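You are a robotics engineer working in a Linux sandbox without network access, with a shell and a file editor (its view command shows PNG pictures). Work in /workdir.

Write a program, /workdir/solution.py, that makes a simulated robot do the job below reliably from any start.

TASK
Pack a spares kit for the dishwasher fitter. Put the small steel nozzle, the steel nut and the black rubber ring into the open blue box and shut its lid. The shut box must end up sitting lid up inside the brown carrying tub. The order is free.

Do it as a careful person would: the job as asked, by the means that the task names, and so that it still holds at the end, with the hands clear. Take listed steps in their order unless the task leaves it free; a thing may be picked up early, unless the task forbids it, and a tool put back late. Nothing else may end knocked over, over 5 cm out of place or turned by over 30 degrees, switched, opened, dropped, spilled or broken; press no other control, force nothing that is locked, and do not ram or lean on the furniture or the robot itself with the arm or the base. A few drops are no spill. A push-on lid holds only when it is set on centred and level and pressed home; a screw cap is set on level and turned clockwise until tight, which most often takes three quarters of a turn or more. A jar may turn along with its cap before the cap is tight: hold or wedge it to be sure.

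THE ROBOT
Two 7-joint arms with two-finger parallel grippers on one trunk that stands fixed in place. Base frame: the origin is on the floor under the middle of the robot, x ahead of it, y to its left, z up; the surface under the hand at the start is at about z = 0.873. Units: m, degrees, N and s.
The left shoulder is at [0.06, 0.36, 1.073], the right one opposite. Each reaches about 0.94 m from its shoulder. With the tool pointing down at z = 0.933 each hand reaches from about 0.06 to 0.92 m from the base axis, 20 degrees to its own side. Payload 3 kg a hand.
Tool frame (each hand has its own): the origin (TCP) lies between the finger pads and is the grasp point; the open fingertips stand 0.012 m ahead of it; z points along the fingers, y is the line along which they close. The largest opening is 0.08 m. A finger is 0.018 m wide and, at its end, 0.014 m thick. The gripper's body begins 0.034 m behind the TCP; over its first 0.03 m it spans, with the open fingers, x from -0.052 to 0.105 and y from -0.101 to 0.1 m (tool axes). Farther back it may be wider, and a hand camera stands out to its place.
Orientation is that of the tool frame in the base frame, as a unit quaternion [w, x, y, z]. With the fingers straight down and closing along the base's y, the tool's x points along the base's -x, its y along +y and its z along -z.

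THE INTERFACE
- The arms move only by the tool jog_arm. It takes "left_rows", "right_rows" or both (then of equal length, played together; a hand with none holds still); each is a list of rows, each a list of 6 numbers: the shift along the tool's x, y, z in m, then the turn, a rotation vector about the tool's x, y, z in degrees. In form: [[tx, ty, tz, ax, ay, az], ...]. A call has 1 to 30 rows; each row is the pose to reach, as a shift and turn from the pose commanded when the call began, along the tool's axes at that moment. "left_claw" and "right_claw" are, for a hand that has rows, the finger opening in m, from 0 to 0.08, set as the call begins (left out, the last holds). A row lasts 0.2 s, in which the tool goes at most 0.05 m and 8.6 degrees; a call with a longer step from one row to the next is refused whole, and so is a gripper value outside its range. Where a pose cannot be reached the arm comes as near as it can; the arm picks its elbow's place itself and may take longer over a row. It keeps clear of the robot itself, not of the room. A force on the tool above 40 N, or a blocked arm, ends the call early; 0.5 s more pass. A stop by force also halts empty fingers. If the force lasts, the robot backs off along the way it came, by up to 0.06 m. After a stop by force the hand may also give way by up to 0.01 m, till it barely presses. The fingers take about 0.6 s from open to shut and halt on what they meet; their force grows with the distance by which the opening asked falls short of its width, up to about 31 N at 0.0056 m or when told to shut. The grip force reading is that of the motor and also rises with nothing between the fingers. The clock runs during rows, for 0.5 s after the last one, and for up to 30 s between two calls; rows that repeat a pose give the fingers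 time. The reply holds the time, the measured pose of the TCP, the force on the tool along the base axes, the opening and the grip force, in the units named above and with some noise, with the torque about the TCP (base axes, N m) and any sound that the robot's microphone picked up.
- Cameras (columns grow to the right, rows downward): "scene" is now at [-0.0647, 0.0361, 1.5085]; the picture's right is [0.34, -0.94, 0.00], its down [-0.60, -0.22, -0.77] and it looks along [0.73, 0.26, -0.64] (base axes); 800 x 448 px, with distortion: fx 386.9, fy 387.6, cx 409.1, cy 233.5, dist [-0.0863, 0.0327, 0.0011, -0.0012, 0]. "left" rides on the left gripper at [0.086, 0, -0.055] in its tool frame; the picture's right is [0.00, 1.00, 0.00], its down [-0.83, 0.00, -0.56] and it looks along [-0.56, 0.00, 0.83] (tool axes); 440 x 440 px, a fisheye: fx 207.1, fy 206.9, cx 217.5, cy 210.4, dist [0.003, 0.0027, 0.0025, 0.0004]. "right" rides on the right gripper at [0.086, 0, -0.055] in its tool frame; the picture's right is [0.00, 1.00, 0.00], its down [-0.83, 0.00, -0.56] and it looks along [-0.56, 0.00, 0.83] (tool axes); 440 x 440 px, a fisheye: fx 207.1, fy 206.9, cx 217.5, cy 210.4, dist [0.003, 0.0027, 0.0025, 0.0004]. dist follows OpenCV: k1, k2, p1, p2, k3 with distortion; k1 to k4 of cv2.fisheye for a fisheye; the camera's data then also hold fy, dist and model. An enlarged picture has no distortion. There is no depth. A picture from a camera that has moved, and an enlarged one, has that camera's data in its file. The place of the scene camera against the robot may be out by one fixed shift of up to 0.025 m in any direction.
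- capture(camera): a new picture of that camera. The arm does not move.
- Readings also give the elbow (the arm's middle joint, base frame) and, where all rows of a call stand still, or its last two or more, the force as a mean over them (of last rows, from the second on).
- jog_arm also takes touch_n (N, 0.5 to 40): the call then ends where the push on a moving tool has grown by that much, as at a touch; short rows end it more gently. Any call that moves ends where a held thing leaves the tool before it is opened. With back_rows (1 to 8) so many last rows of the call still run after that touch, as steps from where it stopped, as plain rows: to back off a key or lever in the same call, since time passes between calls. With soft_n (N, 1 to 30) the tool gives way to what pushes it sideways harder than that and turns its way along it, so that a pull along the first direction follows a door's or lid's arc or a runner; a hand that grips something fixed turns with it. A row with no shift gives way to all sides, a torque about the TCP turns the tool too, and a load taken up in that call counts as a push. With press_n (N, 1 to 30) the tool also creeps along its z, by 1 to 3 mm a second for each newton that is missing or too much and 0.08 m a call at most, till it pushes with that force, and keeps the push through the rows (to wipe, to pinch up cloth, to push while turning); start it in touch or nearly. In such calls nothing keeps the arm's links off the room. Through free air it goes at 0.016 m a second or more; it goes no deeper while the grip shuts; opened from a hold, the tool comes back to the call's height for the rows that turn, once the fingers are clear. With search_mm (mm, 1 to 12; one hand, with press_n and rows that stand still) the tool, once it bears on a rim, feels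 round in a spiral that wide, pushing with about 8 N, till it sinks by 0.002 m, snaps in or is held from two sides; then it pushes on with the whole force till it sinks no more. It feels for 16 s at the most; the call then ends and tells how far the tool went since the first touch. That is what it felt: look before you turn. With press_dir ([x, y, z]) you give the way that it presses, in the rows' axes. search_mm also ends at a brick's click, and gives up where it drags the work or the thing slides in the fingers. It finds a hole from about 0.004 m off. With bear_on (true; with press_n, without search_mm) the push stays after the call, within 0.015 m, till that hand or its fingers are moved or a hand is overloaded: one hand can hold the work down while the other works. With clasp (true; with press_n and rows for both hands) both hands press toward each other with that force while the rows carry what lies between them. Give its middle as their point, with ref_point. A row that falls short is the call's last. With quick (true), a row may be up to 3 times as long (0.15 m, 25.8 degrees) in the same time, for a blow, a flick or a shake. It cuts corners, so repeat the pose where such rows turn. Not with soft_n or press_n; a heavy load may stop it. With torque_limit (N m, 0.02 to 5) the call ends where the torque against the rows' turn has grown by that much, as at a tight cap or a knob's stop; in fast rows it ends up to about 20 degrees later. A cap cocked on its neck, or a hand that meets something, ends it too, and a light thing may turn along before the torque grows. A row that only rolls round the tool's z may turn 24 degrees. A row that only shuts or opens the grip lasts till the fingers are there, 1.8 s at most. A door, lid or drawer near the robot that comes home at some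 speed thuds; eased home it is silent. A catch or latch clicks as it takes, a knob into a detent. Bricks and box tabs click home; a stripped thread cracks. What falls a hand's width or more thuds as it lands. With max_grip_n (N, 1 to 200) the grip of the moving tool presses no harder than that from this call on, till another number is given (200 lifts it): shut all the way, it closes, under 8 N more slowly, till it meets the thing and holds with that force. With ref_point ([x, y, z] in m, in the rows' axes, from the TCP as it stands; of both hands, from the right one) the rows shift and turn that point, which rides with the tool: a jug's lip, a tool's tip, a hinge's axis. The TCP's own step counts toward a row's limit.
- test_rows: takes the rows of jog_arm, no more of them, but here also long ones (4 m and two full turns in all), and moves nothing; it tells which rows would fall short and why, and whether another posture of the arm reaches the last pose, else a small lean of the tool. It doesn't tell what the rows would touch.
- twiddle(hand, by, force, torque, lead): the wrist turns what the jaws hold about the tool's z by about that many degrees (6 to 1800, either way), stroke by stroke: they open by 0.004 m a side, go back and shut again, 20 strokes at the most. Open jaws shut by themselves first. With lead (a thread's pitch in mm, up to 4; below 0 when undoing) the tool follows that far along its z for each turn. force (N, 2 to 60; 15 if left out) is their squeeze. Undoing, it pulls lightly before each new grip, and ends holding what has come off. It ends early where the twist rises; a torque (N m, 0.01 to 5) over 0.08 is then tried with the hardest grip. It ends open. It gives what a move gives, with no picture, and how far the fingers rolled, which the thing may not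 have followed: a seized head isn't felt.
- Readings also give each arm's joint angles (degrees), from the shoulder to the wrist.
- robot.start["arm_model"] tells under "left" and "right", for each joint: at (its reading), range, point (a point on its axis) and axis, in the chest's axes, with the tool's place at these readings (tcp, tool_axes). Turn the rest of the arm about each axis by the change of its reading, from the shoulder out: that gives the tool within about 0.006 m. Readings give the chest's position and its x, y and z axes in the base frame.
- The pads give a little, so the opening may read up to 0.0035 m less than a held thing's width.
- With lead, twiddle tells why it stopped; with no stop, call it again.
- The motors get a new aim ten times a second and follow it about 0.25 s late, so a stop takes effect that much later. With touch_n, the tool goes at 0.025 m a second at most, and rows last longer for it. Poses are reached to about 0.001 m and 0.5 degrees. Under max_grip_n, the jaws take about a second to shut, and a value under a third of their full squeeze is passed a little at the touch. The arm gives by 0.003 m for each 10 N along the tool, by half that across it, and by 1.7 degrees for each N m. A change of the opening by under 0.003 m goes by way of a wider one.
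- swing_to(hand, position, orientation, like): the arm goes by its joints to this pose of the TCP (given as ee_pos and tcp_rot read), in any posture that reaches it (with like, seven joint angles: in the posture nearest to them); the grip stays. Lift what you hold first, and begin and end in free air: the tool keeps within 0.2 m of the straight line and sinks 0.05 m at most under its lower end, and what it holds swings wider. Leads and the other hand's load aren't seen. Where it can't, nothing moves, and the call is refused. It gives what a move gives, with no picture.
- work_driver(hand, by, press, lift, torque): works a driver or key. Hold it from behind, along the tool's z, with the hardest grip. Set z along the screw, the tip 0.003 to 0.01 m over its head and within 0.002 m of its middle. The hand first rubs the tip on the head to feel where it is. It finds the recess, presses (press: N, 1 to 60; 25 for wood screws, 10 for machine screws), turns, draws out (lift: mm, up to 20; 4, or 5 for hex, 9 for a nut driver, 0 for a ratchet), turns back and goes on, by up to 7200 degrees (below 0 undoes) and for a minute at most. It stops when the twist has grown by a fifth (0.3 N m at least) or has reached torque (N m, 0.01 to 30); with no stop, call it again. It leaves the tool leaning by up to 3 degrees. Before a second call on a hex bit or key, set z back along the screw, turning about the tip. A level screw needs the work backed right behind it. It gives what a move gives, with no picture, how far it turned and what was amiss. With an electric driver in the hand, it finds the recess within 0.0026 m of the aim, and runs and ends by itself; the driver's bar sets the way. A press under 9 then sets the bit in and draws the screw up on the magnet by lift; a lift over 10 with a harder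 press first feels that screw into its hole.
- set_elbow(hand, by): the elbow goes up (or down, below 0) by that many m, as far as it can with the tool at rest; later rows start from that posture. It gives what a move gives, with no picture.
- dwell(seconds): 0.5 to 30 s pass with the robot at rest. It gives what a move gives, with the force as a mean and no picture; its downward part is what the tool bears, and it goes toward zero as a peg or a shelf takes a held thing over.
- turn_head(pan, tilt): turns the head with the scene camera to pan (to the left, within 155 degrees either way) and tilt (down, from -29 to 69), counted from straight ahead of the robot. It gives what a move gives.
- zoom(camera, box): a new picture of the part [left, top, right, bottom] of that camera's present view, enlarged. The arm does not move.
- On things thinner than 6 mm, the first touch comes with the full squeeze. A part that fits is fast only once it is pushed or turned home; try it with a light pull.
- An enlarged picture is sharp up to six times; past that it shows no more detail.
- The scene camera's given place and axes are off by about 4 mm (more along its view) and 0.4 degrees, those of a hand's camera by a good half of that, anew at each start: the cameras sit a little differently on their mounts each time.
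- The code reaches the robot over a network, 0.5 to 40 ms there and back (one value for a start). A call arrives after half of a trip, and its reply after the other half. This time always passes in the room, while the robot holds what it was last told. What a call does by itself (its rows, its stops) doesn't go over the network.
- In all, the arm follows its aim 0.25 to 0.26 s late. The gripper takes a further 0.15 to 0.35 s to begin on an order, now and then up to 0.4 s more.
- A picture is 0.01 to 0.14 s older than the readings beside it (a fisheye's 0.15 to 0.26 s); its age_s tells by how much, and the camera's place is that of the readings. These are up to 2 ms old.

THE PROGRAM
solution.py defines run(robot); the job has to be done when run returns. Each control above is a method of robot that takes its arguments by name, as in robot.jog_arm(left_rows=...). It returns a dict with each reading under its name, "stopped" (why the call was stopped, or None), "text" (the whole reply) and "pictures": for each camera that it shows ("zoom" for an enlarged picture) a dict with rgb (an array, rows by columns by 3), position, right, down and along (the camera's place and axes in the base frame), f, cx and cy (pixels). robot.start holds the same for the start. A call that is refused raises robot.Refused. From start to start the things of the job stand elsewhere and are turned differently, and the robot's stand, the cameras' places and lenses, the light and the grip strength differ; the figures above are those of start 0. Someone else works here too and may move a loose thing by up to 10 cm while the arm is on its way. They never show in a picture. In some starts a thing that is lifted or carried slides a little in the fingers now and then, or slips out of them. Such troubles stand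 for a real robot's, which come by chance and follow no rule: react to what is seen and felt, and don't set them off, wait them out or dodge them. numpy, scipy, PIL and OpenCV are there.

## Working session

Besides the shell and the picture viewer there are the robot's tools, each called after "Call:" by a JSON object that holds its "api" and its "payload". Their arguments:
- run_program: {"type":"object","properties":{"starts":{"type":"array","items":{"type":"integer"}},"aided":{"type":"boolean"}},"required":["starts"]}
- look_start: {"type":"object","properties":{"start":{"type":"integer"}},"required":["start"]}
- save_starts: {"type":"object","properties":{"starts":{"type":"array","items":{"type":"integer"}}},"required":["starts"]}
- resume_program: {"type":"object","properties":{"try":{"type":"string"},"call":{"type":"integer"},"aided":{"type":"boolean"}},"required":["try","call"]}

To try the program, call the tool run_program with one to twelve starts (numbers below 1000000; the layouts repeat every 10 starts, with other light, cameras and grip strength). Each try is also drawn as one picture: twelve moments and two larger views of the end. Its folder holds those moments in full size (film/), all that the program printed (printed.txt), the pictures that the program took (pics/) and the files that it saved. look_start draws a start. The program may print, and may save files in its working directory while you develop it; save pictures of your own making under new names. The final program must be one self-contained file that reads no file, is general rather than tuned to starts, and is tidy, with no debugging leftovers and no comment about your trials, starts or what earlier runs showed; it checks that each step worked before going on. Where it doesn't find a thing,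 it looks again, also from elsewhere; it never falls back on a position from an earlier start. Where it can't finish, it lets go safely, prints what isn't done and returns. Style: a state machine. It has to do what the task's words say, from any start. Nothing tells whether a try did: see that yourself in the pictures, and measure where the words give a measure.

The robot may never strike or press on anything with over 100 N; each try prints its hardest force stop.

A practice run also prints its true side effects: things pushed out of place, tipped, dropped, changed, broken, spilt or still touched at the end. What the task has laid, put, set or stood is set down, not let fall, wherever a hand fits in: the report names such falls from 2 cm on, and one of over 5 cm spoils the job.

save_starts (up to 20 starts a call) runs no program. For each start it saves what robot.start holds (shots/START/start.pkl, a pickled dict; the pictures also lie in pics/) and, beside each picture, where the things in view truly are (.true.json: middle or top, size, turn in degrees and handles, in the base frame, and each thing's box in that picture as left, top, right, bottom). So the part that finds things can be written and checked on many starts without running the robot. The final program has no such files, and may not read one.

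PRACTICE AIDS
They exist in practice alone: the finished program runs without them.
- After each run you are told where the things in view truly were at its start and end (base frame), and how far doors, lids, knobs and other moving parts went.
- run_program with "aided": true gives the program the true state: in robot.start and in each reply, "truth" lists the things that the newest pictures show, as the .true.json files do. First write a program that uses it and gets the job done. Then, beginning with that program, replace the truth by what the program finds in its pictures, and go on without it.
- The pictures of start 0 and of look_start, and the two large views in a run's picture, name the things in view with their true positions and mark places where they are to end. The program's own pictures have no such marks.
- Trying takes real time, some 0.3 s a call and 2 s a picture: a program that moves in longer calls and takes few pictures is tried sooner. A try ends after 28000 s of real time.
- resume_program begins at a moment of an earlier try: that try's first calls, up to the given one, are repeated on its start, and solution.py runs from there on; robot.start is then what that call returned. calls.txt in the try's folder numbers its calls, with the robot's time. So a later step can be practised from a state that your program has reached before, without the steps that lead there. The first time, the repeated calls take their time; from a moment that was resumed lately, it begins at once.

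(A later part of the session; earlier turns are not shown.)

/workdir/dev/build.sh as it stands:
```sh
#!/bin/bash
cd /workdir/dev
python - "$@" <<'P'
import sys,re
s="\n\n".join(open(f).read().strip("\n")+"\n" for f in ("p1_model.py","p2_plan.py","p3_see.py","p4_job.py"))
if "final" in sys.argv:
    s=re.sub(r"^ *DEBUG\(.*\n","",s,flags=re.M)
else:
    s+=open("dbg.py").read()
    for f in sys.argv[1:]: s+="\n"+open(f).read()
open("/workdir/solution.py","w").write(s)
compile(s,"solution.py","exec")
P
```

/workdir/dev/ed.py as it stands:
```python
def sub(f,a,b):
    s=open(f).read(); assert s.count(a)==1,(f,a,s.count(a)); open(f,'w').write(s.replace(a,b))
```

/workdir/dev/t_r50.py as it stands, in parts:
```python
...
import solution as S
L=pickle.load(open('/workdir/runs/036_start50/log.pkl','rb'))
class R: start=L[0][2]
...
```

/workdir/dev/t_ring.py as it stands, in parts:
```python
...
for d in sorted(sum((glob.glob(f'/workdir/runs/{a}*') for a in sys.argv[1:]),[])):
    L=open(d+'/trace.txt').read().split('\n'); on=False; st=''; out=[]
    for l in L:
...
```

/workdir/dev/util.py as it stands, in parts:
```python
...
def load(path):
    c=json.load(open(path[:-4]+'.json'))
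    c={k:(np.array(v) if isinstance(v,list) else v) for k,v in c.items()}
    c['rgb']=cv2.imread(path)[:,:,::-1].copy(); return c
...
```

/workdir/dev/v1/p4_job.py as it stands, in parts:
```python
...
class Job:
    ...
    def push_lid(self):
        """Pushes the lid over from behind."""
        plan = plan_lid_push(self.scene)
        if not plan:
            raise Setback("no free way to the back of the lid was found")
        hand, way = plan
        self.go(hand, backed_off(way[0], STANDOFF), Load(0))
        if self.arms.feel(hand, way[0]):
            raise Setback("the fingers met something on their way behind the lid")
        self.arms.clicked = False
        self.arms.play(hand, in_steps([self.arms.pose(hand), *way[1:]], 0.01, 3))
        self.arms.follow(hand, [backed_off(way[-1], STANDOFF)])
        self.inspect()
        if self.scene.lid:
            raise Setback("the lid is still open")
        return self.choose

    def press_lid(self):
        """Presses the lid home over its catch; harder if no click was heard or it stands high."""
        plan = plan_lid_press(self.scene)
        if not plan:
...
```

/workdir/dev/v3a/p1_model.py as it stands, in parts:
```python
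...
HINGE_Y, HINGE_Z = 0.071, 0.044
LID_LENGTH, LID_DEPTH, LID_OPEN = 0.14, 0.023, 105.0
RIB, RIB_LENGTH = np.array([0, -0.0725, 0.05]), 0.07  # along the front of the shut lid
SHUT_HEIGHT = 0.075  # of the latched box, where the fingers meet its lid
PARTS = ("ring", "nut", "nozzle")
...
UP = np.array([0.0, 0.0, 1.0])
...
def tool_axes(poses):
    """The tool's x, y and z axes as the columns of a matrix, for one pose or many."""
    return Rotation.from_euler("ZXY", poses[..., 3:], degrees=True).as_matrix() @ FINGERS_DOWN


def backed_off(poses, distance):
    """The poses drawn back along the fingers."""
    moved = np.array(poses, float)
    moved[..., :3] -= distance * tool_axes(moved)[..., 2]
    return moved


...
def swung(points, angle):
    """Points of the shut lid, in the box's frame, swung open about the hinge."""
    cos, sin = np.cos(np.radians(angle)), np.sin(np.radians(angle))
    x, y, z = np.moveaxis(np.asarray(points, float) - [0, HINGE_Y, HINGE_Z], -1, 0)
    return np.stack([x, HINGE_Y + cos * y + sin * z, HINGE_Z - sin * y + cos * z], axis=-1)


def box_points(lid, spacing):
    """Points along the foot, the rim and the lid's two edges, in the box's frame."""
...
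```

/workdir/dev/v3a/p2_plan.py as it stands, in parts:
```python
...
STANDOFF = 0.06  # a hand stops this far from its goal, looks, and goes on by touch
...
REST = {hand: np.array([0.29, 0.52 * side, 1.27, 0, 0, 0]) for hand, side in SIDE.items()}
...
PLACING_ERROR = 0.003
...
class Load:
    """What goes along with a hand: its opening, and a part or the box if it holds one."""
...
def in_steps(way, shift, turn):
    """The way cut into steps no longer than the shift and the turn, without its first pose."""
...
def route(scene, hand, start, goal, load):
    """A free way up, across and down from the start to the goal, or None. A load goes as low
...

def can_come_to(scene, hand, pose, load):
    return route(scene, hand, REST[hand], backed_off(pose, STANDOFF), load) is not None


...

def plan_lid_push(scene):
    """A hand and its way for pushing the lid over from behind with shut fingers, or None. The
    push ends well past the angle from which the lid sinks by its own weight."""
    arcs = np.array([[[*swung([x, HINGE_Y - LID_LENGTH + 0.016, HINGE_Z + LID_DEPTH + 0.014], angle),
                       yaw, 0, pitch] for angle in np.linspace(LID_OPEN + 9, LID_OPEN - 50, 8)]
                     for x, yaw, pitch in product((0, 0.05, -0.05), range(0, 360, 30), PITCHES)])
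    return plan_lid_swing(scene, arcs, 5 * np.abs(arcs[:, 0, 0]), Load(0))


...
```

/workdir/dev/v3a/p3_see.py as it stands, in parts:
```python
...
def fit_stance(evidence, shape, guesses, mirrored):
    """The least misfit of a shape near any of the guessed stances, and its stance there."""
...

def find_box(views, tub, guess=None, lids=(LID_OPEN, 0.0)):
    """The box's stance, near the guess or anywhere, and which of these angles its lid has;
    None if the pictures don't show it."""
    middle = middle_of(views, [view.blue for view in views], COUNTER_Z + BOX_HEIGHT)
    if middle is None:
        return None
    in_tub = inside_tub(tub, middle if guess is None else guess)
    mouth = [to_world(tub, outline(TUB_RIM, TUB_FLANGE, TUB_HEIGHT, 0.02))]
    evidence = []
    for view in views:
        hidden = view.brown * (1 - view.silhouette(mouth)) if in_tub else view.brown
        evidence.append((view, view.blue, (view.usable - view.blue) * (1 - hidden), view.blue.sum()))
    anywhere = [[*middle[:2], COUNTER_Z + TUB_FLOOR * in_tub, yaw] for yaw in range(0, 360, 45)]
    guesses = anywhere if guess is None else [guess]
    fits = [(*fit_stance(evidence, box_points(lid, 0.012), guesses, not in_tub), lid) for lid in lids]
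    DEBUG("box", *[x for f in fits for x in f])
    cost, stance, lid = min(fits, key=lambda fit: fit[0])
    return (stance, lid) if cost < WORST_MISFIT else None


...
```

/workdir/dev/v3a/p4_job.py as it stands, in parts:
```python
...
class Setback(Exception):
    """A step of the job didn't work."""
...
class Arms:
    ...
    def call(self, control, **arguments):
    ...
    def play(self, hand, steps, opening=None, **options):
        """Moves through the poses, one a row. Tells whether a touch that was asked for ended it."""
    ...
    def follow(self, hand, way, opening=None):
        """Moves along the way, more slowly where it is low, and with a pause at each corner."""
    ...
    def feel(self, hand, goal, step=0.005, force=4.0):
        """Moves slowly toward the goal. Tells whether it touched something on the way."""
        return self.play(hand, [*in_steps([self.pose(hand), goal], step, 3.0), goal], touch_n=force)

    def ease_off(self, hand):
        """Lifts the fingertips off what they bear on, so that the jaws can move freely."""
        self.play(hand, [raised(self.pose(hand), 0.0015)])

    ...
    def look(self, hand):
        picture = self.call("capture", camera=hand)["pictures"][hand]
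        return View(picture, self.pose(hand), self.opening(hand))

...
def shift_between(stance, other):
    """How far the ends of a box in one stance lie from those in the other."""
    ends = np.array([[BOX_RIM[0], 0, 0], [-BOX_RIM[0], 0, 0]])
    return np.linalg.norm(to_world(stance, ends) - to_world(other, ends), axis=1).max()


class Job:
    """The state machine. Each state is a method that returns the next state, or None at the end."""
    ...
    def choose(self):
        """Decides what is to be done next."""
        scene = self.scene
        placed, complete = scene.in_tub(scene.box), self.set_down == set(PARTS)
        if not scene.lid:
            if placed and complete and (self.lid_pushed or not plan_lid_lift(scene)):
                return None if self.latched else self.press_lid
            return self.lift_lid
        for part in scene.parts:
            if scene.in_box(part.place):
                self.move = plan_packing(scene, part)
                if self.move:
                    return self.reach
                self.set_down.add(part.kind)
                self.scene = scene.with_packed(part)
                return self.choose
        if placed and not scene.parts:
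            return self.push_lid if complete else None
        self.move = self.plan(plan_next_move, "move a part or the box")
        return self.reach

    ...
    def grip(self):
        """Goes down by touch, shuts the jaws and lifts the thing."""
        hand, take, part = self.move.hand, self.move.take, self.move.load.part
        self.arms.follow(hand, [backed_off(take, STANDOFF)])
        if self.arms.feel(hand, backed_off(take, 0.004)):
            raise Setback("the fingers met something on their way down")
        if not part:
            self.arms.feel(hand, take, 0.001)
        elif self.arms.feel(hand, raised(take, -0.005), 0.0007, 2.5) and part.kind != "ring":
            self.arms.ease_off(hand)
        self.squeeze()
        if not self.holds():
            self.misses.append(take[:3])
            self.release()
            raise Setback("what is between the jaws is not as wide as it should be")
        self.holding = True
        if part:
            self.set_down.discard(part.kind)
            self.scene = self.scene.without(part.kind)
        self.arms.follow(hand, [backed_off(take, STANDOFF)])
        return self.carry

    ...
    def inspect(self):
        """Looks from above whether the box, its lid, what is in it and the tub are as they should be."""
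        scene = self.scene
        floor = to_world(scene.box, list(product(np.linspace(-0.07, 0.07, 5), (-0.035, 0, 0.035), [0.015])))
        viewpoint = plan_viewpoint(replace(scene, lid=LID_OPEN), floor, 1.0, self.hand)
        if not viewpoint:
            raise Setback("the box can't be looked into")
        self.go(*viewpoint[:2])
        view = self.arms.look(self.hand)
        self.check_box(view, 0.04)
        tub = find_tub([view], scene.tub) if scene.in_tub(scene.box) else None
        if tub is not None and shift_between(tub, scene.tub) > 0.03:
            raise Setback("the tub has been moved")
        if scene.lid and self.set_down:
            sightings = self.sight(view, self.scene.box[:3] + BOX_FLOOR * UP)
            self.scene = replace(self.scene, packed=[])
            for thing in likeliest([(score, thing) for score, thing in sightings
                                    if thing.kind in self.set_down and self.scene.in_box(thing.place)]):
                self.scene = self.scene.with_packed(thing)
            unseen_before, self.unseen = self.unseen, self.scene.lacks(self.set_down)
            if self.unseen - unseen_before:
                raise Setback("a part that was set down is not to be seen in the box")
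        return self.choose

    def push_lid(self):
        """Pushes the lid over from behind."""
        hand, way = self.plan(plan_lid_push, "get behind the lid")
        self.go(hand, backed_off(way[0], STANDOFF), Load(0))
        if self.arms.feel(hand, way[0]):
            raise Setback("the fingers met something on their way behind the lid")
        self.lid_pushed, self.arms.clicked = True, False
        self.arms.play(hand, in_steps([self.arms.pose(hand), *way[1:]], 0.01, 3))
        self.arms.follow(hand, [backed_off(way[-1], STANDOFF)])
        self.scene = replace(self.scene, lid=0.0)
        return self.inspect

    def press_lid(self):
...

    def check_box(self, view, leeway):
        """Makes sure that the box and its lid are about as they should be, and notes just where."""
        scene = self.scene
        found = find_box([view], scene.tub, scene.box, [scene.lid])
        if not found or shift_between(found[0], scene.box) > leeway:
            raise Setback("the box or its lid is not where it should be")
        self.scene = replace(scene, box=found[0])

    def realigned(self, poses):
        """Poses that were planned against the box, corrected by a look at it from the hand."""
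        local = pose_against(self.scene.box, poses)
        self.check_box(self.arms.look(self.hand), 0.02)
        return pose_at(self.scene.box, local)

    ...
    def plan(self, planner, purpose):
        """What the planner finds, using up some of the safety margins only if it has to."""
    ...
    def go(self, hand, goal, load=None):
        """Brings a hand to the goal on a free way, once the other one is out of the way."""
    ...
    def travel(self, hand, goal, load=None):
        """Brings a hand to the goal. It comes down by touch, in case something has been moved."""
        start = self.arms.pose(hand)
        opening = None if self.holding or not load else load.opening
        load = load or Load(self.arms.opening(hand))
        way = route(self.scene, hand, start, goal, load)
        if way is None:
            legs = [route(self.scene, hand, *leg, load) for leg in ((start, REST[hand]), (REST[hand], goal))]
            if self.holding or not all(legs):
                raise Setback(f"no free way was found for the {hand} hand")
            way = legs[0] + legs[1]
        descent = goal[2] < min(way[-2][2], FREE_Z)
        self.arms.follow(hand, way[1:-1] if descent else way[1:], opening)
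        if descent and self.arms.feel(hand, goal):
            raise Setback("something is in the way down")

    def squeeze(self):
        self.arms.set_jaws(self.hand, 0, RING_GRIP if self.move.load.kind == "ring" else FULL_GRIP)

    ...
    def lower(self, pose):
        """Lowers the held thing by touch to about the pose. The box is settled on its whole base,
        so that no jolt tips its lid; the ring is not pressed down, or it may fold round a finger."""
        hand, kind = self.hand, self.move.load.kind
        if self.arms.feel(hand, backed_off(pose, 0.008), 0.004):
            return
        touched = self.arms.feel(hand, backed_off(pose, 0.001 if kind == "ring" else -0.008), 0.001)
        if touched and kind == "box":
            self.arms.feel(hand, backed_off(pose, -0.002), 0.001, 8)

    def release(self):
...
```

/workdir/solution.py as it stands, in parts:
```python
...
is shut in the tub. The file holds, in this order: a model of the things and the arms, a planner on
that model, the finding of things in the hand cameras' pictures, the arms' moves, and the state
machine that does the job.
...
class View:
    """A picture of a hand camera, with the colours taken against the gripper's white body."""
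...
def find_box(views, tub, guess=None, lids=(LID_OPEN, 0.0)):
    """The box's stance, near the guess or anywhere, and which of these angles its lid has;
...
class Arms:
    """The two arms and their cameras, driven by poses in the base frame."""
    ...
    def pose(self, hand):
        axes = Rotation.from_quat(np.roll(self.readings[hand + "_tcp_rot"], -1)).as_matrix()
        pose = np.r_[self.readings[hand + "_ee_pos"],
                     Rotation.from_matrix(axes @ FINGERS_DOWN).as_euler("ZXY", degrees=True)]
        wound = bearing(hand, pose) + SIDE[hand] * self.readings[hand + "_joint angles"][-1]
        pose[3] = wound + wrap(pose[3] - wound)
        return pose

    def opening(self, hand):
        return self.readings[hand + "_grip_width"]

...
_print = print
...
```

Call:
{"api": "resume_program", "payload": {"try": "036_start60", "call": 157, "aided": true}}

```text
start 60: the program ran to its end; ended at 423 s after 13 calls; force stops 0; side effects: none; picture: runs/037_start60/film.png
truly, at the start (base frame, m): rinse nozzle middle [0.512, 0.023, 0.885], turned 102.0 degrees; lunch box middle [0.647, -0.067, 0.894], turned 114.0 degrees; wash arm nut middle [0.416, -0.21, 0.881], turned -173.0 degrees; drain seal middle [0.445, -0.27, 0.876], turned 76.0 degrees; clearing tub middle [0.65, 0.35, 0.938], turned -86.0 degrees; lunch box lid middle [0.545, -0.112, 0.983], turned to 105.0 degrees (shut 0.0, open 105.0)
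truly, at the end (base frame, m): rinse nozzle middle [0.512, 0.023, 0.885], turned 102.0 degrees; lunch box middle [0.583, -0.115, 0.894], turned 106.0 degrees; wash arm nut middle [0.416, -0.21, 0.881], turned -173.0 degrees; drain seal middle [0.372, -0.139, 0.889], turned 99.0 degrees; clearing tub middle [0.65, 0.35, 0.938], turned -86.0 degrees; lunch box lid middle [0.475, -0.145, 0.983], turned to 105.0 degrees (shut 0.0, open 105.0)
truly, parts that move: lunch box lid turns from 0 (shut) to 105 (open) degrees: 105 at the start, 105 to 105 on the way, 105 at the end
+01 -7.98490e+00
 -9.37000e-02] [-0.2, 0.1, 0.5] [0.02, 0.04, -0.03] 0.0002 ([0.582, -0.115, 0.894], 0) {'now': 105.0}
{'name': 'lunch box lid', 'centre': [0.475, -0.145, 0.983], 'handles': [[0.473, -0.146, 1.054]], 'moves': 'turns', 'axis': [0.27, -0.96, 0.0], 'pivot': [0.514, -0.134, 0.917], 'now': 105.0, 'shut_open': [0.0, 105.0]}
{'left_mean force': [0.13, 0.03, -0.23], 'right_mean force': [-0.06, 0.28, 0.12]}
t: 408.2
left_ee_pos: [0.5169, -0.0241, 1.0025]
left_tcp_rot: [0.019, -0.261, 0.962, -0.072]
left_contact_force: [0.3, -0.8, 0.1]
left_mean force: [0.12, -0.01, 0.04]
left_torque: [-0.01, 0.02, -0.03]
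left_grip_width: 0.0002
left_finger_force: 19.8
left_joint angles: [15.2, 9.8, 24.9, 120.0, -1.7, 43.1, 71.1]
left_elbow: [0.1734, 0.2921, 1.3749]
right_ee_pos: [0.2897, -0.5191, 1.2734]
right_tcp_rot: [0.0, -0.001, 1.0, -0.002]
right_contact_force: [-0.1, 0.1, -0.7]
right_mean force: [0.04, -0.06, -0.08]
right_torque: [0.0, 0.0, 0.02]
right_grip_width: 0.0584
right_finger_force: 0.0
right_joint 
pressed [ 5.16900e-01 -2.41000e-02  1.00250e+00  3.03634e+01 -8.54450e+00
  5.96000e-02] [0.3, -0.8, 0.1] [-0.01, 0.02, -0.03] 0.0002 ([0.582, -0.115, 0.894], 0) {'now': 105.0}
{'left_mean force': [0.05, -0.14, -0.08], 'right_mean force': [0.17, -0.07, -0.01]}
t: 412.3
left_ee_pos: [0.5178, -0.0264, 0.9903]
left_tcp_rot: [0.016, -0.259, 0.963, -0.074]
left_contact_force: [-1.9, 1.5, 4.0]
left_mean force: [-0.66, 0.38, 1.87]
left_torque: [-0.22, 0.21, -0.19]
left_grip_width: 0.0002
left_finger_force: 19.7
left_joint angles: [15.3, 11.3, 24.9, 120.2, -1.8, 41.6, 70.8]
left_elbow: [0.1817, 0.2896, 1.3685]
right_ee_pos: [0.2896, -0.5191, 1.2735]
right_tcp_rot: [0.0, -0.001, 1.0, -0.002]
right_contact_force: [-0.6, -0.4, 0.3]
right_mean force: [0.09, -0.09, 0.1]
right_torque: [0.03, 0.0, -0.03]
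right_grip_width: 0.0584
right_finger_force: 0.0
right_joint
pressed [ 5.17800e-01 -2.64000e-02  9.90300e-01  3.01401e+01 -8.67240e+00
  4.35500e-01] [-1.9, 1.5, 4.0] [-0.22, 0.21, -0.19] 0.0002 ([0.583, -0.115, 0.894], 0) {'now': 105.0}
{'left_mean force': [-1.61, 0.79, 3.94], 'right_mean force': [-0.23, -0.03, 0.06]}
open [ 5.17700e-01 -2.65000e-02  9.90300e-01  3.01596e+01 -8.72320e+00
  6.88800e-01] [-0.3, 0.2, -0.2] [0.01, -0.03, -0.02] 0.0298 ([0.583, -0.115, 0.894], 0) {'now': 105.0}
end [ 5.13800e-01 -1.84000e-02  1.04670e+00  3.01161e+01 -8.40080e+00
  1.22200e-01] [-1.2, -0.7, 0.0] [0.01, 0.01, 0.0] 0.0298 ([0.583, -0.115, 0.894], 0) {'now': 105.0}
cpu 0 pics 5
```

```bash
cd /workdir; dev/build.sh; cat > dev/t_lid.py <<'E'
import sys,pickle,glob; sys.path.insert(0,'/workdir'); import os; os.chdir('/tmp')
from solution import *
import solution as S
from multiprocessing import Pool
rec=[]
def D(*a):
    if a[0]=='box': rec.append(a[1:])
S.DEBUG=D
def one(d):
    out=[]
    L=pickle.load(open(d+'/log.pkl','rb')); tr=open(d+'/trace.txt').read().split('\n')
    class R: start=L[0][2]
    a=Arms(R); views={}
    for i,(c,k,r) in enumerate(L):
        a.readings.update(r)
        if c=='capture': h=k['camera']; views[i]=(r['pictures'][h],a.pose(h),a.opening(h))
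    caps=[]; st=''
    arr=lambda l: np.array(l[l.index('[')+1:l.index(']')].split(),float)
    for l in tr:
        w=l.split()
        if not w: continue
        if w[0]=='STATE': st=w[1]; caps=[]
        elif len(w)>1 and w[1]=='capture': caps.append(int(w[0]))
        elif w[0]=='tub': tub=arr(l)
        elif w[0]=='box' and st in('survey','inspect') and l.split(']')[1].split()[0]!='0.000':
            rec.clear(); find_box([View(*views[i]) for i in caps],tub,arr(l),(105,95,85,75,65))
            out.append(f"{d[-7:]} {st:8} {caps[-1]:4} "+' '.join(f'{x:.3f}' for x in rec[0][::3])+'   '+str(min(zip(rec[0][::3],rec[0][1::3]),key=lambda x:x[0])[1].round(3)))
    return '\n'.join(out)
with Pool(6) as p:
    for s in p.map(one,sorted(glob.glob('/workdir/runs/036_*'))): S._print(s)
E
nproc; time python dev/t_lid.py
```

```text
2
start50 survey     12 0.044 0.101 0.205 0.242 0.251   [ 6.46000e-01 -6.60000e-02  8.73000e-01  1.13714e+02]
start50 inspect    46 0.030 0.100 0.189 0.280 0.374   [ 6.12000e-01 -7.90000e-02  8.73000e-01  1.49941e+02]
start50 survey     78 0.051 0.090 0.154 0.229 0.301   [ 6.10000e-01 -8.00000e-02  8.73000e-01  1.50251e+02]
start50 survey    125 0.054 0.092 0.155 0.229 0.301   [ 6.10000e-01 -8.00000e-02  8.73000e-01  1.50111e+02]
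start50 survey    170 0.055 0.094 0.156 0.229 0.301   [ 6.09000e-01 -7.90000e-02  8.73000e-01  1.50596e+02]
start50 inspect   205 0.032 0.098 0.189 0.279 0.372   [ 6.130e-01 -7.800e-02  8.730e-01  1.497e+02]
start50 inspect   230 0.034 0.081 0.174 0.268 0.327   [ 6.0900e-01 -8.0000e-02  8.7300e-01  1.5014e+02]
start50 inspect   255 0.047 0.117 0.209 0.278 0.363   [ 6.13000e-01 -7.90000e-02  8.73000e-01  1.49685e+02]
start50 inspect   274 0.047 0.118 0.208 0.297 0.384   [  0.65    0.357   0.878 184.408]
start51 survey     12 0.026 0.094 0.193 0.257 0.286   [ 0.741 -0.111  0.873 53.365]
start51 inspect    46 0.019 0.101 0.200 0.304 0.385   [ 0.743 -0.109  0.873 53.119]
start51 inspect    69 0.035 0.120 0.221 0.302 0.373   [ 0.743 -0.109  0.873 53.023]
start51 inspect    92 0.040 0.125 0.227 0.307 0.377   [ 0.743 -0.109  0.873 52.995]
start51 inspect   111 0.035 0.115 0.213 0.283 0.373   [ 0.572 -0.037  0.873  0.013]
start51 inspect   132 0.039 0.124 0.220 0.303 0.398   [  0.632   0.367   0.878 -90.491]
start52 survey     12 0.048 0.063 0.118 0.194 0.275   [ 7.16000e-01 -4.00000e-03  8.73000e-01  2.93549e+02]
start52 inspect    52 0.032 0.069 0.145 0.230 0.324   [ 7.16000e-01 -4.00000e-03  8.73000e-01  2.92415e+02]
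start52 inspect    75 0.045 0.082 0.158 0.231 0.316   [ 7.16000e-01 -4.00000e-03  8.73000e-01  2.92858e+02]
start52 inspect   100 0.036 0.107 0.189 0.261 0.341   [ 7.17000e-01 -4.00000e-03  8.73000e-01  2.92291e+02]
start52 inspect   119 0.044 0.118 0.216 0.299 0.400   [  0.692   0.328   0.878 196.143]
start53 survey     12 0.029 0.104 0.204 0.284 0.329   [ 0.682 -0.117  0.873 43.187]
start53 inspect    47 0.022 0.103 0.193 0.283 0.381   [ 0.685 -0.115  0.873 43.348]
start53 inspect    70 0.033 0.118 0.211 0.286 0.380   [ 0.685 -0.115  0.873 43.408]
start53 inspect    93 0.038 0.125 0.217 0.290 0.372   [ 0.686 -0.115  0.873 43.517]
start53 inspect   115 0.040 0.123 0.219 0.314 0.339   [  0.552   0.337   0.878 -16.297]
start54 survey     12 0.037 0.110 0.203 0.273 0.294   [ 0.57  -0.232  0.873 88.371]
start54 inspect    79 0.018 0.106 0.203 0.305 0.401   [  0.695  -0.162   0.873 -60.246]
start54 inspect   100 0.020 0.107 0.204 0.303 0.426   [  0.694  -0.161   0.873 -60.304]
start54 inspect   123 0.035 0.125 0.224 0.301 0.392   [  0.695  -0.161   0.873 -60.044]
start54 inspect   146 0.041 0.130 0.229 0.304 0.457   [  0.695  -0.162   0.873 -60.057]
start54 inspect   166 0.056 0.089 0.164 0.254 0.324   [0.543 0.255 0.878 2.944]
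start55 survey     12 0.036 0.095 0.201 0.270 0.324   [  0.761  -0.235   0.873 103.779]
start55 inspect    46 0.047 0.094 0.181 0.279 0.364   [  0.762  -0.235   0.873 103.597]
start55 inspect    69 0.052 0.107 0.197 0.283 0.366   [  0.763  -0.234   0.873 103.41 ]
start55 inspect    93 0.061 0.114 0.202 0.279 0.357   [  0.764  -0.236   0.873 103.73 ]
start55 inspect   116 0.040 0.119 0.217 0.300 0.395   [   0.594    0.335    0.878 -105.605]
start56 survey     12 0.037 0.116 0.208 0.256 0.296   [ 0.682 -0.263  0.873 83.441]
start56 inspect    49 0.022 0.108 0.207 0.307 0.397   [ 0.684 -0.263  0.873 83.318]
start56 inspect    73 0.036 0.122 0.219 0.301 0.389   [ 0.684 -0.263  0.873 83.283]
start56 inspect    96 0.041 0.129 0.227 0.308 0.387   [ 0.684 -0.263  0.873 83.43 ]
start56 inspect   115 0.048 0.105 0.192 0.261 0.338   [ 0.657  0.156  0.878 -3.945]
start57 survey     12 0.042 0.082 0.152 0.225 0.278   [  0.762  -0.214   0.873 176.812]
start57 inspect    52 0.017 0.094 0.187 0.283 0.310   [  0.763  -0.213   0.873 177.386]
start57 inspect    75 0.027 0.104 0.195 0.277 0.307   [  0.764  -0.212   0.873 177.15 ]
start57 inspect    99 0.032 0.110 0.204 0.283 0.306   [  0.763  -0.213   0.873 177.063]
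start57 inspect   120 0.041 0.125 0.225 0.309 0.407   [6.48000e-01 1.51000e-01 8.78000e-01 1.70592e+02]
start58 survey     12 0.033 0.120 0.243 0.273 0.293   [ 0.633 -0.225  0.873 78.429]
start58 inspect    41 0.022 0.105 0.203 0.305 0.384   [ 0.634 -0.218  0.873 78.388]
start58 inspect    64 0.035 0.116 0.215 0.295 0.385   [ 0.633 -0.218  0.873 78.403]
start58 inspect    87 0.039 0.123 0.220 0.302 0.385   [ 0.633 -0.218  0.873 78.606]
start58 inspect   108 0.051 0.061 0.083 0.158 0.255   [ 0.684  0.196  0.878 -8.093]
start59 survey     12 0.031 0.074 0.139 0.196 0.251   [  0.666  -0.237   0.873 214.922]
start59 survey     58 0.033 0.074 0.140 0.198 0.252   [  0.665  -0.237   0.873 214.985]
start59 inspect    88 0.028 0.119 0.216 0.303 0.331   [  0.667  -0.237   0.873 215.386]
start59 inspect   111 0.031 0.121 0.219 0.301 0.328   [  0.667  -0.237   0.873 215.426]
start59 inspect   133 0.038 0.108 0.203 0.278 0.384   [5.45000e-01 2.91000e-01 8.78000e-01 3.61203e+02]
start60 survey     12 0.027 0.106 0.216 0.279 0.260   [ 6.47000e-01 -6.70000e-02  8.73000e-01  1.13827e+02]
start60 survey     45 0.029 0.100 0.194 0.273 0.288   [  0.582  -0.116   0.873 104.974]
start60 survey    103 0.031 0.101 0.195 0.274 0.290   [  0.582  -0.116   0.873 105.139]
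start60 inspect   142 0.021 0.039 0.081 0.188 0.273   [  0.583  -0.115   0.873 105.065]
start60 inspect   161 0.432 0.328 0.188 0.029 0.156   [ 5.72000e-01 -8.00000e-02  8.73000e-01  2.10145e+02]
start60 survey    172 0.297 0.226 0.135 0.040 0.091   [ 5.71000e-01 -8.00000e-02  8.73000e-01  2.10828e+02]
start60 survey    182 0.271 0.210 0.134 0.044 0.082   [ 5.71000e-01 -7.90000e-02  8.73000e-01  2.10872e+02]
start61 survey     12 0.024 0.088 0.183 0.267 0.280   [ 0.746 -0.111  0.873 53.122]
start61 inspect    46 0.025 0.094 0.193 0.298 0.377   [ 0.743 -0.107  0.873 52.794]
start61 inspect    65 0.027 0.089 0.179 0.280 0.379   [ 6.1700e-01  5.0000e-03  8.7300e-01 -2.9406e+01]
start61 inspect    88 0.040 0.104 0.200 0.298 0.392   [ 6.0900e-01  9.0000e-03  8.7300e-01 -2.9526e+01]
start61 inspect   111 0.043 0.106 0.195 0.280 0.368   [ 6.1600e-01  5.0000e-03  8.7300e-01 -2.9467e+01]
start61 inspect   132 0.037 0.121 0.222 0.310 0.381   [  0.642   0.373   0.878 -89.794]
real	3m51.156s
user	7m3.535s
sys	0m6.293s
```

```bash
cd /workdir/dev; cat > /tmp/e.py <<'E'
import sys; sys.path.insert(0,'/workdir/dev')
from ed import sub
sub('p1_model.py','''LID_LENGTH, LID_DEPTH, LID_OPEN = 0.14, 0.023, 105.0
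''','''LID_LENGTH, LID_DEPTH, LID_OPEN = 0.14, 0.023, 105.0
LID_ANGLES = (LID_OPEN, 85.0, 75.0, 65.0, 0.0)  # near the upright the hinge's friction holds the lid
''')
sub('p3_see.py','def find_box(views, tub, guess=None, lids=(LID_OPEN, 0.0)):','def find_box(views, tub, guess=None, lids=LID_ANGLES):')
sub('p3_see.py','''    guesses = anywhere if guess is None else [guess]
    fits = [(*fit_stance(evidence, box_points(lid, 0.012), guesses, not in_tub), lid) for lid in lids]
''','''    fits = []
    for lid in lids:
        guesses = [fits[-1][1]] if fits and lid else anywhere if guess is None else [guess]
        fits.append((*fit_stance(evidence, box_points(lid, 0.012), guesses, not in_tub), lid))
''')
sub('p2_plan.py','''def plan_lid_push(scene):
    """A hand and its way for pushing the lid over from behind with shut fingers, or None. The
    push ends well past the angle from which the lid sinks by its own weight."""
    arcs = np.array([[[*swung([x, HINGE_Y - LID_LENGTH + 0.016, HINGE_Z + LID_DEPTH + 0.014], angle),
                       yaw, 0, pitch] for angle in np.linspace(LID_OPEN + 9, LID_OPEN - 50, 8)]
''','''def plan_lid_push(scene, shutting=True):
    """A hand and its way for pushing the lid over from behind, or wide open from the front, with
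    shut fingers, or None. The push ends past the angle from which the lid sinks by its own weight."""
    side, lead, end = (LID_DEPTH + 0.014, 9, 52) if shutting else (-0.014, -9, 97)
    arcs = np.array([[[*swung([x, HINGE_Y - LID_LENGTH + 0.016, HINGE_Z + side], angle), yaw, 0, pitch]
                      for angle in np.linspace(scene.lid + lead, end, 8)]
''')
sub('p4_job.py','''    def ease_off(self, hand):''','''    def bear_down(self, hand, force):
        """Creeps straight down until the hand presses with the force, and stays there."""
        pose = self.pose(hand)
        self.play(hand, [pose] * 10, press_n=force, press_dir=(-UP @ tool_axes(pose)).tolist())

    def ease_off(self, hand):''')
sub('p4_job.py','''            return self.lift_lid
        for part''','''            return self.lift_lid
        if scene.lid < LID_OPEN and not (placed and complete) and plan_lid_push(scene, shutting=False):
            return self.widen_lid
        for part''')
sub('p4_job.py','''        hand, way = self.plan(plan_lid_push, "get behind the lid")
        self.go(hand, backed_off(way[0], STANDOFF), Load(0))
        if self.arms.feel(hand, way[0]):
            raise Setback("the fingers met something on their way behind the lid")
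        self.lid_pushed, self.arms.clicked = True, False
        self.arms.play(hand, in_steps([self.arms.pose(hand), *way[1:]], 0.01, 3))
        self.arms.follow(hand, [backed_off(way[-1], STANDOFF)])
        self.scene = replace(self.scene, lid=0.0)
        return self.inspect
''','''        self.arms.clicked = False
        self.sweep(*self.plan(plan_lid_push, "get behind the lid"))
        self.scene, self.lid_pushed = replace(self.scene, lid=0.0), True
        return self.inspect

    def widen_lid(self):
        """Pushes back a lid that has tipped part of the way over."""
        self.sweep(*plan_lid_push(self.scene, shutting=False))
        self.scene = replace(self.scene, lid=LID_OPEN)
        return self.inspect
''')
sub('p4_job.py','self.check_box(view, 0.04)','self.check_box(view, 0.04, LID_ANGLES)')
sub('p4_job.py','''    def check_box(self, view, leeway):''','''    def check_box(self, view, leeway, lids):''')
sub('p4_job.py','''        found = find_box([view], scene.tub, scene.box, [scene.lid])
        if not found or shift_between(found[0], scene.box) > leeway:''','''        found = find_box([view], scene.tub, scene.box, lids)
        if not found or shift_between(found[0], scene.box) > leeway or found[1] != scene.lid:''')
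sub('p4_job.py','self.check_box(self.arms.look(self.hand), 0.02)','self.check_box(self.arms.look(self.hand), 0.02, [self.scene.lid])')
sub('p4_job.py','''        way = route(self.scene, hand, start, goal, load)
        if way is None:
            legs = [route(self.scene, hand, *leg, load) for leg in ((start, REST[hand]), (REST[hand], goal))]
''','''        way = route_with_leeway(self.scene, hand, start, goal, load)
        if way is None:
            legs = [route_with_leeway(self.scene, hand, *leg, load)
                    for leg in ((start, REST[hand]), (REST[hand], goal))]
''')
sub('p2_plan.py','''def can_come_to(''','''def route_with_leeway(scene, *journey):
    """A route that may use a little more of the margins than the plan did, as neither the hand
    nor the things are ever just where they were planned to be."""
    scenes = (replace(scene, slack=scene.slack + leeway) for leeway in (0, PLACING_ERROR))
    return next(filter(None, (route(each, *journey) for each in scenes)), None)


def can_come_to(''')
sub('p4_job.py','''    def squeeze(self):''','''    def sweep(self, hand, way):
        """Brings the shut fingers to the start of a way round the hinge, and along it."""
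        self.go(hand, backed_off(way[0], STANDOFF), Load(0))
        if self.arms.feel(hand, way[0]):
            raise Setback("the fingers met something on their way to the lid")
        self.arms.play(hand, in_steps([self.arms.pose(hand), *way[1:]], 0.01, 3))
        self.arms.follow(hand, [backed_off(way[-1], STANDOFF)])

    def squeeze(self):''')
sub('p4_job.py','''        if self.arms.feel(hand, backed_off(pose, 0.008), 0.004):
            return
        touched = self.arms.feel(hand, backed_off(pose, 0.001 if kind == "ring" else -0.008), 0.001)
        if touched and kind == "box":
            self.arms.feel(hand, backed_off(pose, -0.002), 0.001, 8)
''','''        if not self.arms.feel(hand, backed_off(pose, 0.008), 0.004):
            self.arms.feel(hand, backed_off(pose, 0.001 if kind == "ring" else -0.008), 0.001)
        if kind == "box":
            self.arms.bear_down(hand, 4)
''')
sub('p4_job.py','''            self.squeeze()
            self.holding = self''','''            self.squeeze()
            self.arms.call("dwell", seconds=2)
            self.holding = self''')
E
python /tmp/e.py; cat > x6.py <<'E'
# set the box down again and again; then tip the lid part-way and let the job go on
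def _st(a,h,tag):
    r=a.call('capture',camera=h); T={t['name']:t for t in r.get('truth',[])}
    b,l=T.get('lunch box'),T.get('lunch box lid')
    _print(tag,'z',a.pose(h)[2].round(4),'F',a.readings[h+'_contact_force'],'w',a.opening(h), b and (b['centre'][2],b.get('tilt')), l and l['now'])
_bear=Arms.bear_down
def _b(self,h,f):
    _st(self,h,'touch'); _bear(self,h,f); _st(self,h,'borne')
Arms.bear_down=_b
_insp=Job.inspect; _N=[0]
def inspect(self):
    _N[0]+=1
    if _N[0] in TIP:
        hand,way=plan_lid_push(self.scene); end=TIP[_N[0]]
        k=(114-end)/(114-52)*7; i=int(k); way=np.vstack([way[:i+1],way[i]+(k-i)*(way[i+1]-way[i])])
        self.sweep(hand,way); self.arms.call('dwell',seconds=3); _st(self.arms,hand,f'tipped to {end}')
    return _insp(self)
Job.inspect=inspect
_wid=Job.widen_lid
def widen_lid(self):
    r=_wid(self); _st(self.arms,self.hand,'widened'); return r
Job.widen_lid=widen_lid
TIP={1:82,3:72,6:78}
E
./build.sh x6.py
```

```text
(no output)
```

Call:
{"api": "run_program", "payload": {"starts": [60,50,22,27], "aided": true}}

```text
start 60: the program crashed; ended at 0 s after 0 calls; force stops 0; side effects: none; picture: runs/038_start60/film.png
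truly, at the start (base frame, m): rinse nozzle middle [0.512, 0.023, 0.885], turned 102.0 degrees; lunch box middle [0.647, -0.067, 0.894], turned 114.0 degrees; wash arm nut middle [0.416, -0.21, 0.881], turned -173.0 degrees; drain seal middle [0.445, -0.27, 0.876], turned 76.0 degrees; clearing tub middle [0.65, 0.35, 0.938], turned -86.0 degrees; lunch box lid middle [0.545, -0.112, 0.983], turned to 105.0 degrees (shut 0.0, open 105.0)
truly, at the end (base frame, m): rinse nozzle middle [0.512, 0.023, 0.885], turned 102.0 degrees; lunch box middle [0.647, -0.067, 0.894], turned 114.0 degrees; wash arm nut middle [0.416, -0.21, 0.881], turned -173.0 degrees; drain seal middle [0.445, -0.27, 0.876], turned 76.0 degrees; clearing tub middle [0.65, 0.35, 0.938], turned -86.0 degrees; lunch box lid middle [0.545, -0.112, 0.983], turned to 105.0 degrees (shut 0.0, open 105.0)
truly, parts that move: lunch box lid turns from 0 (shut) to 105 (open) degrees: 105 at the start, 105 to 105 on the way, 105 at the end
cpu 0 pics 0
Traceback (most recent call last):
  File "solution.py", line 1684, in run
    try: _run(robot)
         ~~~~^^^^^^^
  File "solution.py", line 1655, in run
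    Job(robot).run()
    ~~~~~~~~~~~~~~^^
  File "solution.py", line 1216, in run
    state = state()
  File "solution.py", line 1235, in survey
    self.go(hand, np.array([x, y, 1.24, 0, 0, 0]))
    ~~~~~~~^^^^^^^^^^^^^^^^^^^^^^^^^^^^^^^^^^^^^^^
  File "solution.py", line 1527, in go
    self.travel(other, REST[other])
    ~~~~~~~~~~~^^^^^^^^^^^^^^^^^^^^
  File "solution.py", line 1537, in travel
    way = route_with_leeway(self.scene, hand, start, goal, load)
  File "solution.py", line 464, in route_with_leeway
    return next(filter(None, (route(each, *journey) for each in scenes)), None)
  File "solution.py", line 464, in <genexpr>
    return next(filter(None, (route(each, *journey) for each in scenes)), None)
                                                                ^^^^^^
  File "solution.py", line 463, in <genexpr>
    scenes = (replace(scene, slack=scene.slack + leeway) for leeway in (0, PLACING_ERROR))
                                   ^^^^^^^^^^^
AttributeError: 'NoneType' object has no attribute 'slack'

start 50: the program crashed; ended at 0 s after 0 calls; force stops 0; side effects: none; picture: runs/038_start50/film.png
truly, at the start (base frame, m): rinse nozzle middle [0.512, 0.023, 0.885], turned 102.0 degrees; lunch box middle [0.647, -0.067, 0.894], turned 114.0 degrees; wash arm nut middle [0.416, -0.21, 0.881], turned -173.0 degrees; drain seal middle [0.445, -0.27, 0.876], turned 76.0 degrees; clearing tub middle [0.65, 0.35, 0.938], turned -86.0 degrees; lunch box lid middle [0.545, -0.112, 0.983], turned to 105.0 degrees (shut 0.0, open 105.0)
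truly, at the end (base frame, m): rinse nozzle middle [0.512, 0.023, 0.885], turned 102.0 degrees; lunch box middle [0.647, -0.067, 0.894], turned 114.0 degrees; wash arm nut middle [0.416, -0.21, 0.881], turned -173.0 degrees; drain seal middle [0.445, -0.27, 0.876], turned 76.0 degrees; clearing tub middle [0.65, 0.35, 0.938], turned -86.0 degrees; lunch box lid middle [0.545, -0.112, 0.983], turned to 105.0 degrees (shut 0.0, open 105.0)
truly, parts that move: lunch box lid turns from 0 (shut) to 105 (open) degrees: 105 at the start, 105 to 105 on the way, 105 at the end
cpu 0 pics 0
Traceback (most recent call last):
  File "solution.py", line 1684, in run
    try: _run(robot)
         ~~~~^^^^^^^
  File "solution.py", line 1655, in run
    Job(robot).run()
    ~~~~~~~~~~~~~~^^
  File "solution.py", line 1216, in run
    state = state()
  File "solution.py", line 1235, in survey
    self.go(hand, np.array([x, y, 1.24, 0, 0, 0]))
    ~~~~~~~^^^^^^^^^^^^^^^^^^^^^^^^^^^^^^^^^^^^^^^
  File "solution.py", line 1527, in go
    self.travel(other, REST[other])
    ~~~~~~~~~~~^^^^^^^^^^^^^^^^^^^^
  File "solution.py", line 1537, in travel
    way = route_with_leeway(self.scene, hand, start, goal, load)
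  File "solution.py", line 464, in route_with_leeway
    return next(filter(None, (route(each, *journey) for each in scenes)), None)
  File "solution.py", line 464, in <genexpr>
    return next(filter(None, (route(each, *journey) for each in scenes)), None)
                                                                ^^^^^^
  File "solution.py", line 463, in <genexpr>
    scenes = (replace(scene, slack=scene.slack + leeway) for leeway in (0, PLACING_ERROR))
                                   ^^^^^^^^^^^
AttributeError: 'NoneType' object has no attribute 'slack'

start 22: the program crashed; ended at 0 s after 0 calls; force stops 0; side effects: none; picture: runs/038_start22/film.png
truly, at the start (base frame, m): rinse nozzle middle [0.47, 0.05, 0.885], turned -171.0 degrees; lunch box middle [0.718, -0.005, 0.894], turned -68.0 degrees; wash arm nut middle [0.538, -0.097, 0.881], turned 72.0 degrees; drain seal middle [0.632, -0.299, 0.876], turned 143.0 degrees; clearing tub middle [0.666, 0.424, 0.938], turned -74.0 degrees; lunch box lid middle [0.821, 0.037, 0.983], turned to 105.0 degrees (shut 0.0, open 105.0)
truly, at the end (base frame, m): rinse nozzle middle [0.47, 0.05, 0.885], turned -171.0 degrees; lunch box middle [0.718, -0.005, 0.894], turned -68.0 degrees; wash arm nut middle [0.538, -0.097, 0.881], turned 72.0 degrees; drain seal middle [0.632, -0.299, 0.876], turned 143.0 degrees; clearing tub middle [0.666, 0.424, 0.938], turned -74.0 degrees; lunch box lid middle [0.821, 0.037, 0.983], turned to 105.0 degrees (shut 0.0, open 105.0)
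truly, parts that move: lunch box lid turns from 0 (shut) to 105 (open) degrees: 105 at the start, 105 to 105 on the way, 105 at the end
cpu 0 pics 0
Traceback (most recent call last):
  File "solution.py", line 1684, in run
    try: _run(robot)
         ~~~~^^^^^^^
  File "solution.py", line 1655, in run
    Job(robot).run()
    ~~~~~~~~~~~~~~^^
  File "solution.py", line 1216, in run
    state = state()
  File "solution.py", line 1235, in survey
    self.go(hand, np.array([x, y, 1.24, 0, 0, 0]))
    ~~~~~~~^^^^^^^^^^^^^^^^^^^^^^^^^^^^^^^^^^^^^^^
  File "solution.py", line 1527, in go
    self.travel(other, REST[other])
    ~~~~~~~~~~~^^^^^^^^^^^^^^^^^^^^
  File "solution.py", line 1537, in travel
    way = route_with_leeway(self.scene, hand, start, goal, load)
  File "solution.py", line 464, in route_with_leeway
    return next(filter(None, (route(each, *journey) for each in scenes)), None)
  File "solution.py", line 464, in <genexpr>
    return next(filter(None, (route(each, *journey) for each in scenes)), None)
                                                                ^^^^^^
  File "solution.py", line 463, in <genexpr>
    scenes = (replace(scene, slack=scene.slack + leeway) for leeway in (0, PLACING_ERROR))
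                                   ^^^^^^^^^^^
AttributeError: 'NoneType' object has no attribute 'slack'

start 27: the program crashed; ended at 0 s after 0 calls; force stops 0; side effects: none; picture: runs/038_start27/film.png
truly, at the start (base frame, m): rinse nozzle middle [0.558, -0.194, 0.885], turned -77.0 degrees; lunch box middle [0.761, -0.211, 0.894], turned 177.0 degrees; wash arm nut middle [0.414, -0.145, 0.881], turned -167.0 degrees; drain seal middle [0.57, -0.423, 0.876], turned 85.0 degrees; clearing tub middle [0.624, 0.155, 0.938], turned -8.0 degrees; lunch box lid middle [0.756, -0.323, 0.983], turned to 105.0 degrees (shut 0.0, open 105.0); levelling foot middle [0.724, -0.556, 0.894], turned -90.0 degrees
truly, at the end (base frame, m): rinse nozzle middle [0.558, -0.194, 0.885], turned -77.0 degrees; lunch box middle [0.761, -0.211, 0.894], turned 177.0 degrees; wash arm nut middle [0.414, -0.145, 0.881], turned -167.0 degrees; drain seal middle [0.57, -0.423, 0.876], turned 85.0 degrees; clearing tub middle [0.624, 0.155, 0.938], turned -8.0 degrees; lunch box lid middle [0.756, -0.323, 0.983], turned to 105.0 degrees (shut 0.0, open 105.0); levelling foot middle [0.724, -0.556, 0.894], turned -90.0 degrees
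truly, parts that move: lunch box lid turns from 0 (shut) to 105 (open) degrees: 105 at the start, 105 to 105 on the way, 105 at the end
cpu 0 pics 0
Traceback (most recent call last):
  File "solution.py", line 1684, in run
    try: _run(robot)
         ~~~~^^^^^^^
  File "solution.py", line 1655, in run
    Job(robot).run()
    ~~~~~~~~~~~~~~^^
  File "solution.py", line 1216, in run
    state = state()
  File "solution.py", line 1235, in survey
    self.go(hand, np.array([x, y, 1.24, 0, 0, 0]))
    ~~~~~~~^^^^^^^^^^^^^^^^^^^^^^^^^^^^^^^^^^^^^^^
  File "solution.py", line 1527, in go
    self.travel(other, REST[other])
    ~~~~~~~~~~~^^^^^^^^^^^^^^^^^^^^
  File "solution.py", line 1537, in travel
    way = route_with_leeway(self.scene, hand, start, goal, load)
  File "solution.py", line 464, in route_with_leeway
    return next(filter(None, (route(each, *journey) for each in scenes)), None)
  File "solution.py", line 464, in <genexpr>
    return next(filter(None, (route(each, *journey) for each in scenes)), None)
                                                                ^^^^^^
  File "solution.py", line 463, in <genexpr>
    scenes = (replace(scene, slack=scene.slack + leeway) for leeway in (0, PLACING_ERROR))
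                                   ^^^^^^^^^^^
AttributeError: 'NoneType' object has no attribute 'slack'
```

```bash
cd /workdir/dev; cat > /tmp/e.py <<'E'
import sys; sys.path.insert(0,'/workdir/dev')
from ed import sub
sub('p2_plan.py','''    scenes = (replace(scene, slack=scene.slack + leeway) for leeway in (0, PLACING_ERROR))
    return next(filter(None, (route(each, *journey) for each in scenes)), None)
''','''    return route(scene, *journey) or route(replace(scene, slack=scene.slack + PLACING_ERROR), *journey)
''')
E
python /tmp/e.py; ./build.sh x6.py
```

```text
(no output)
```

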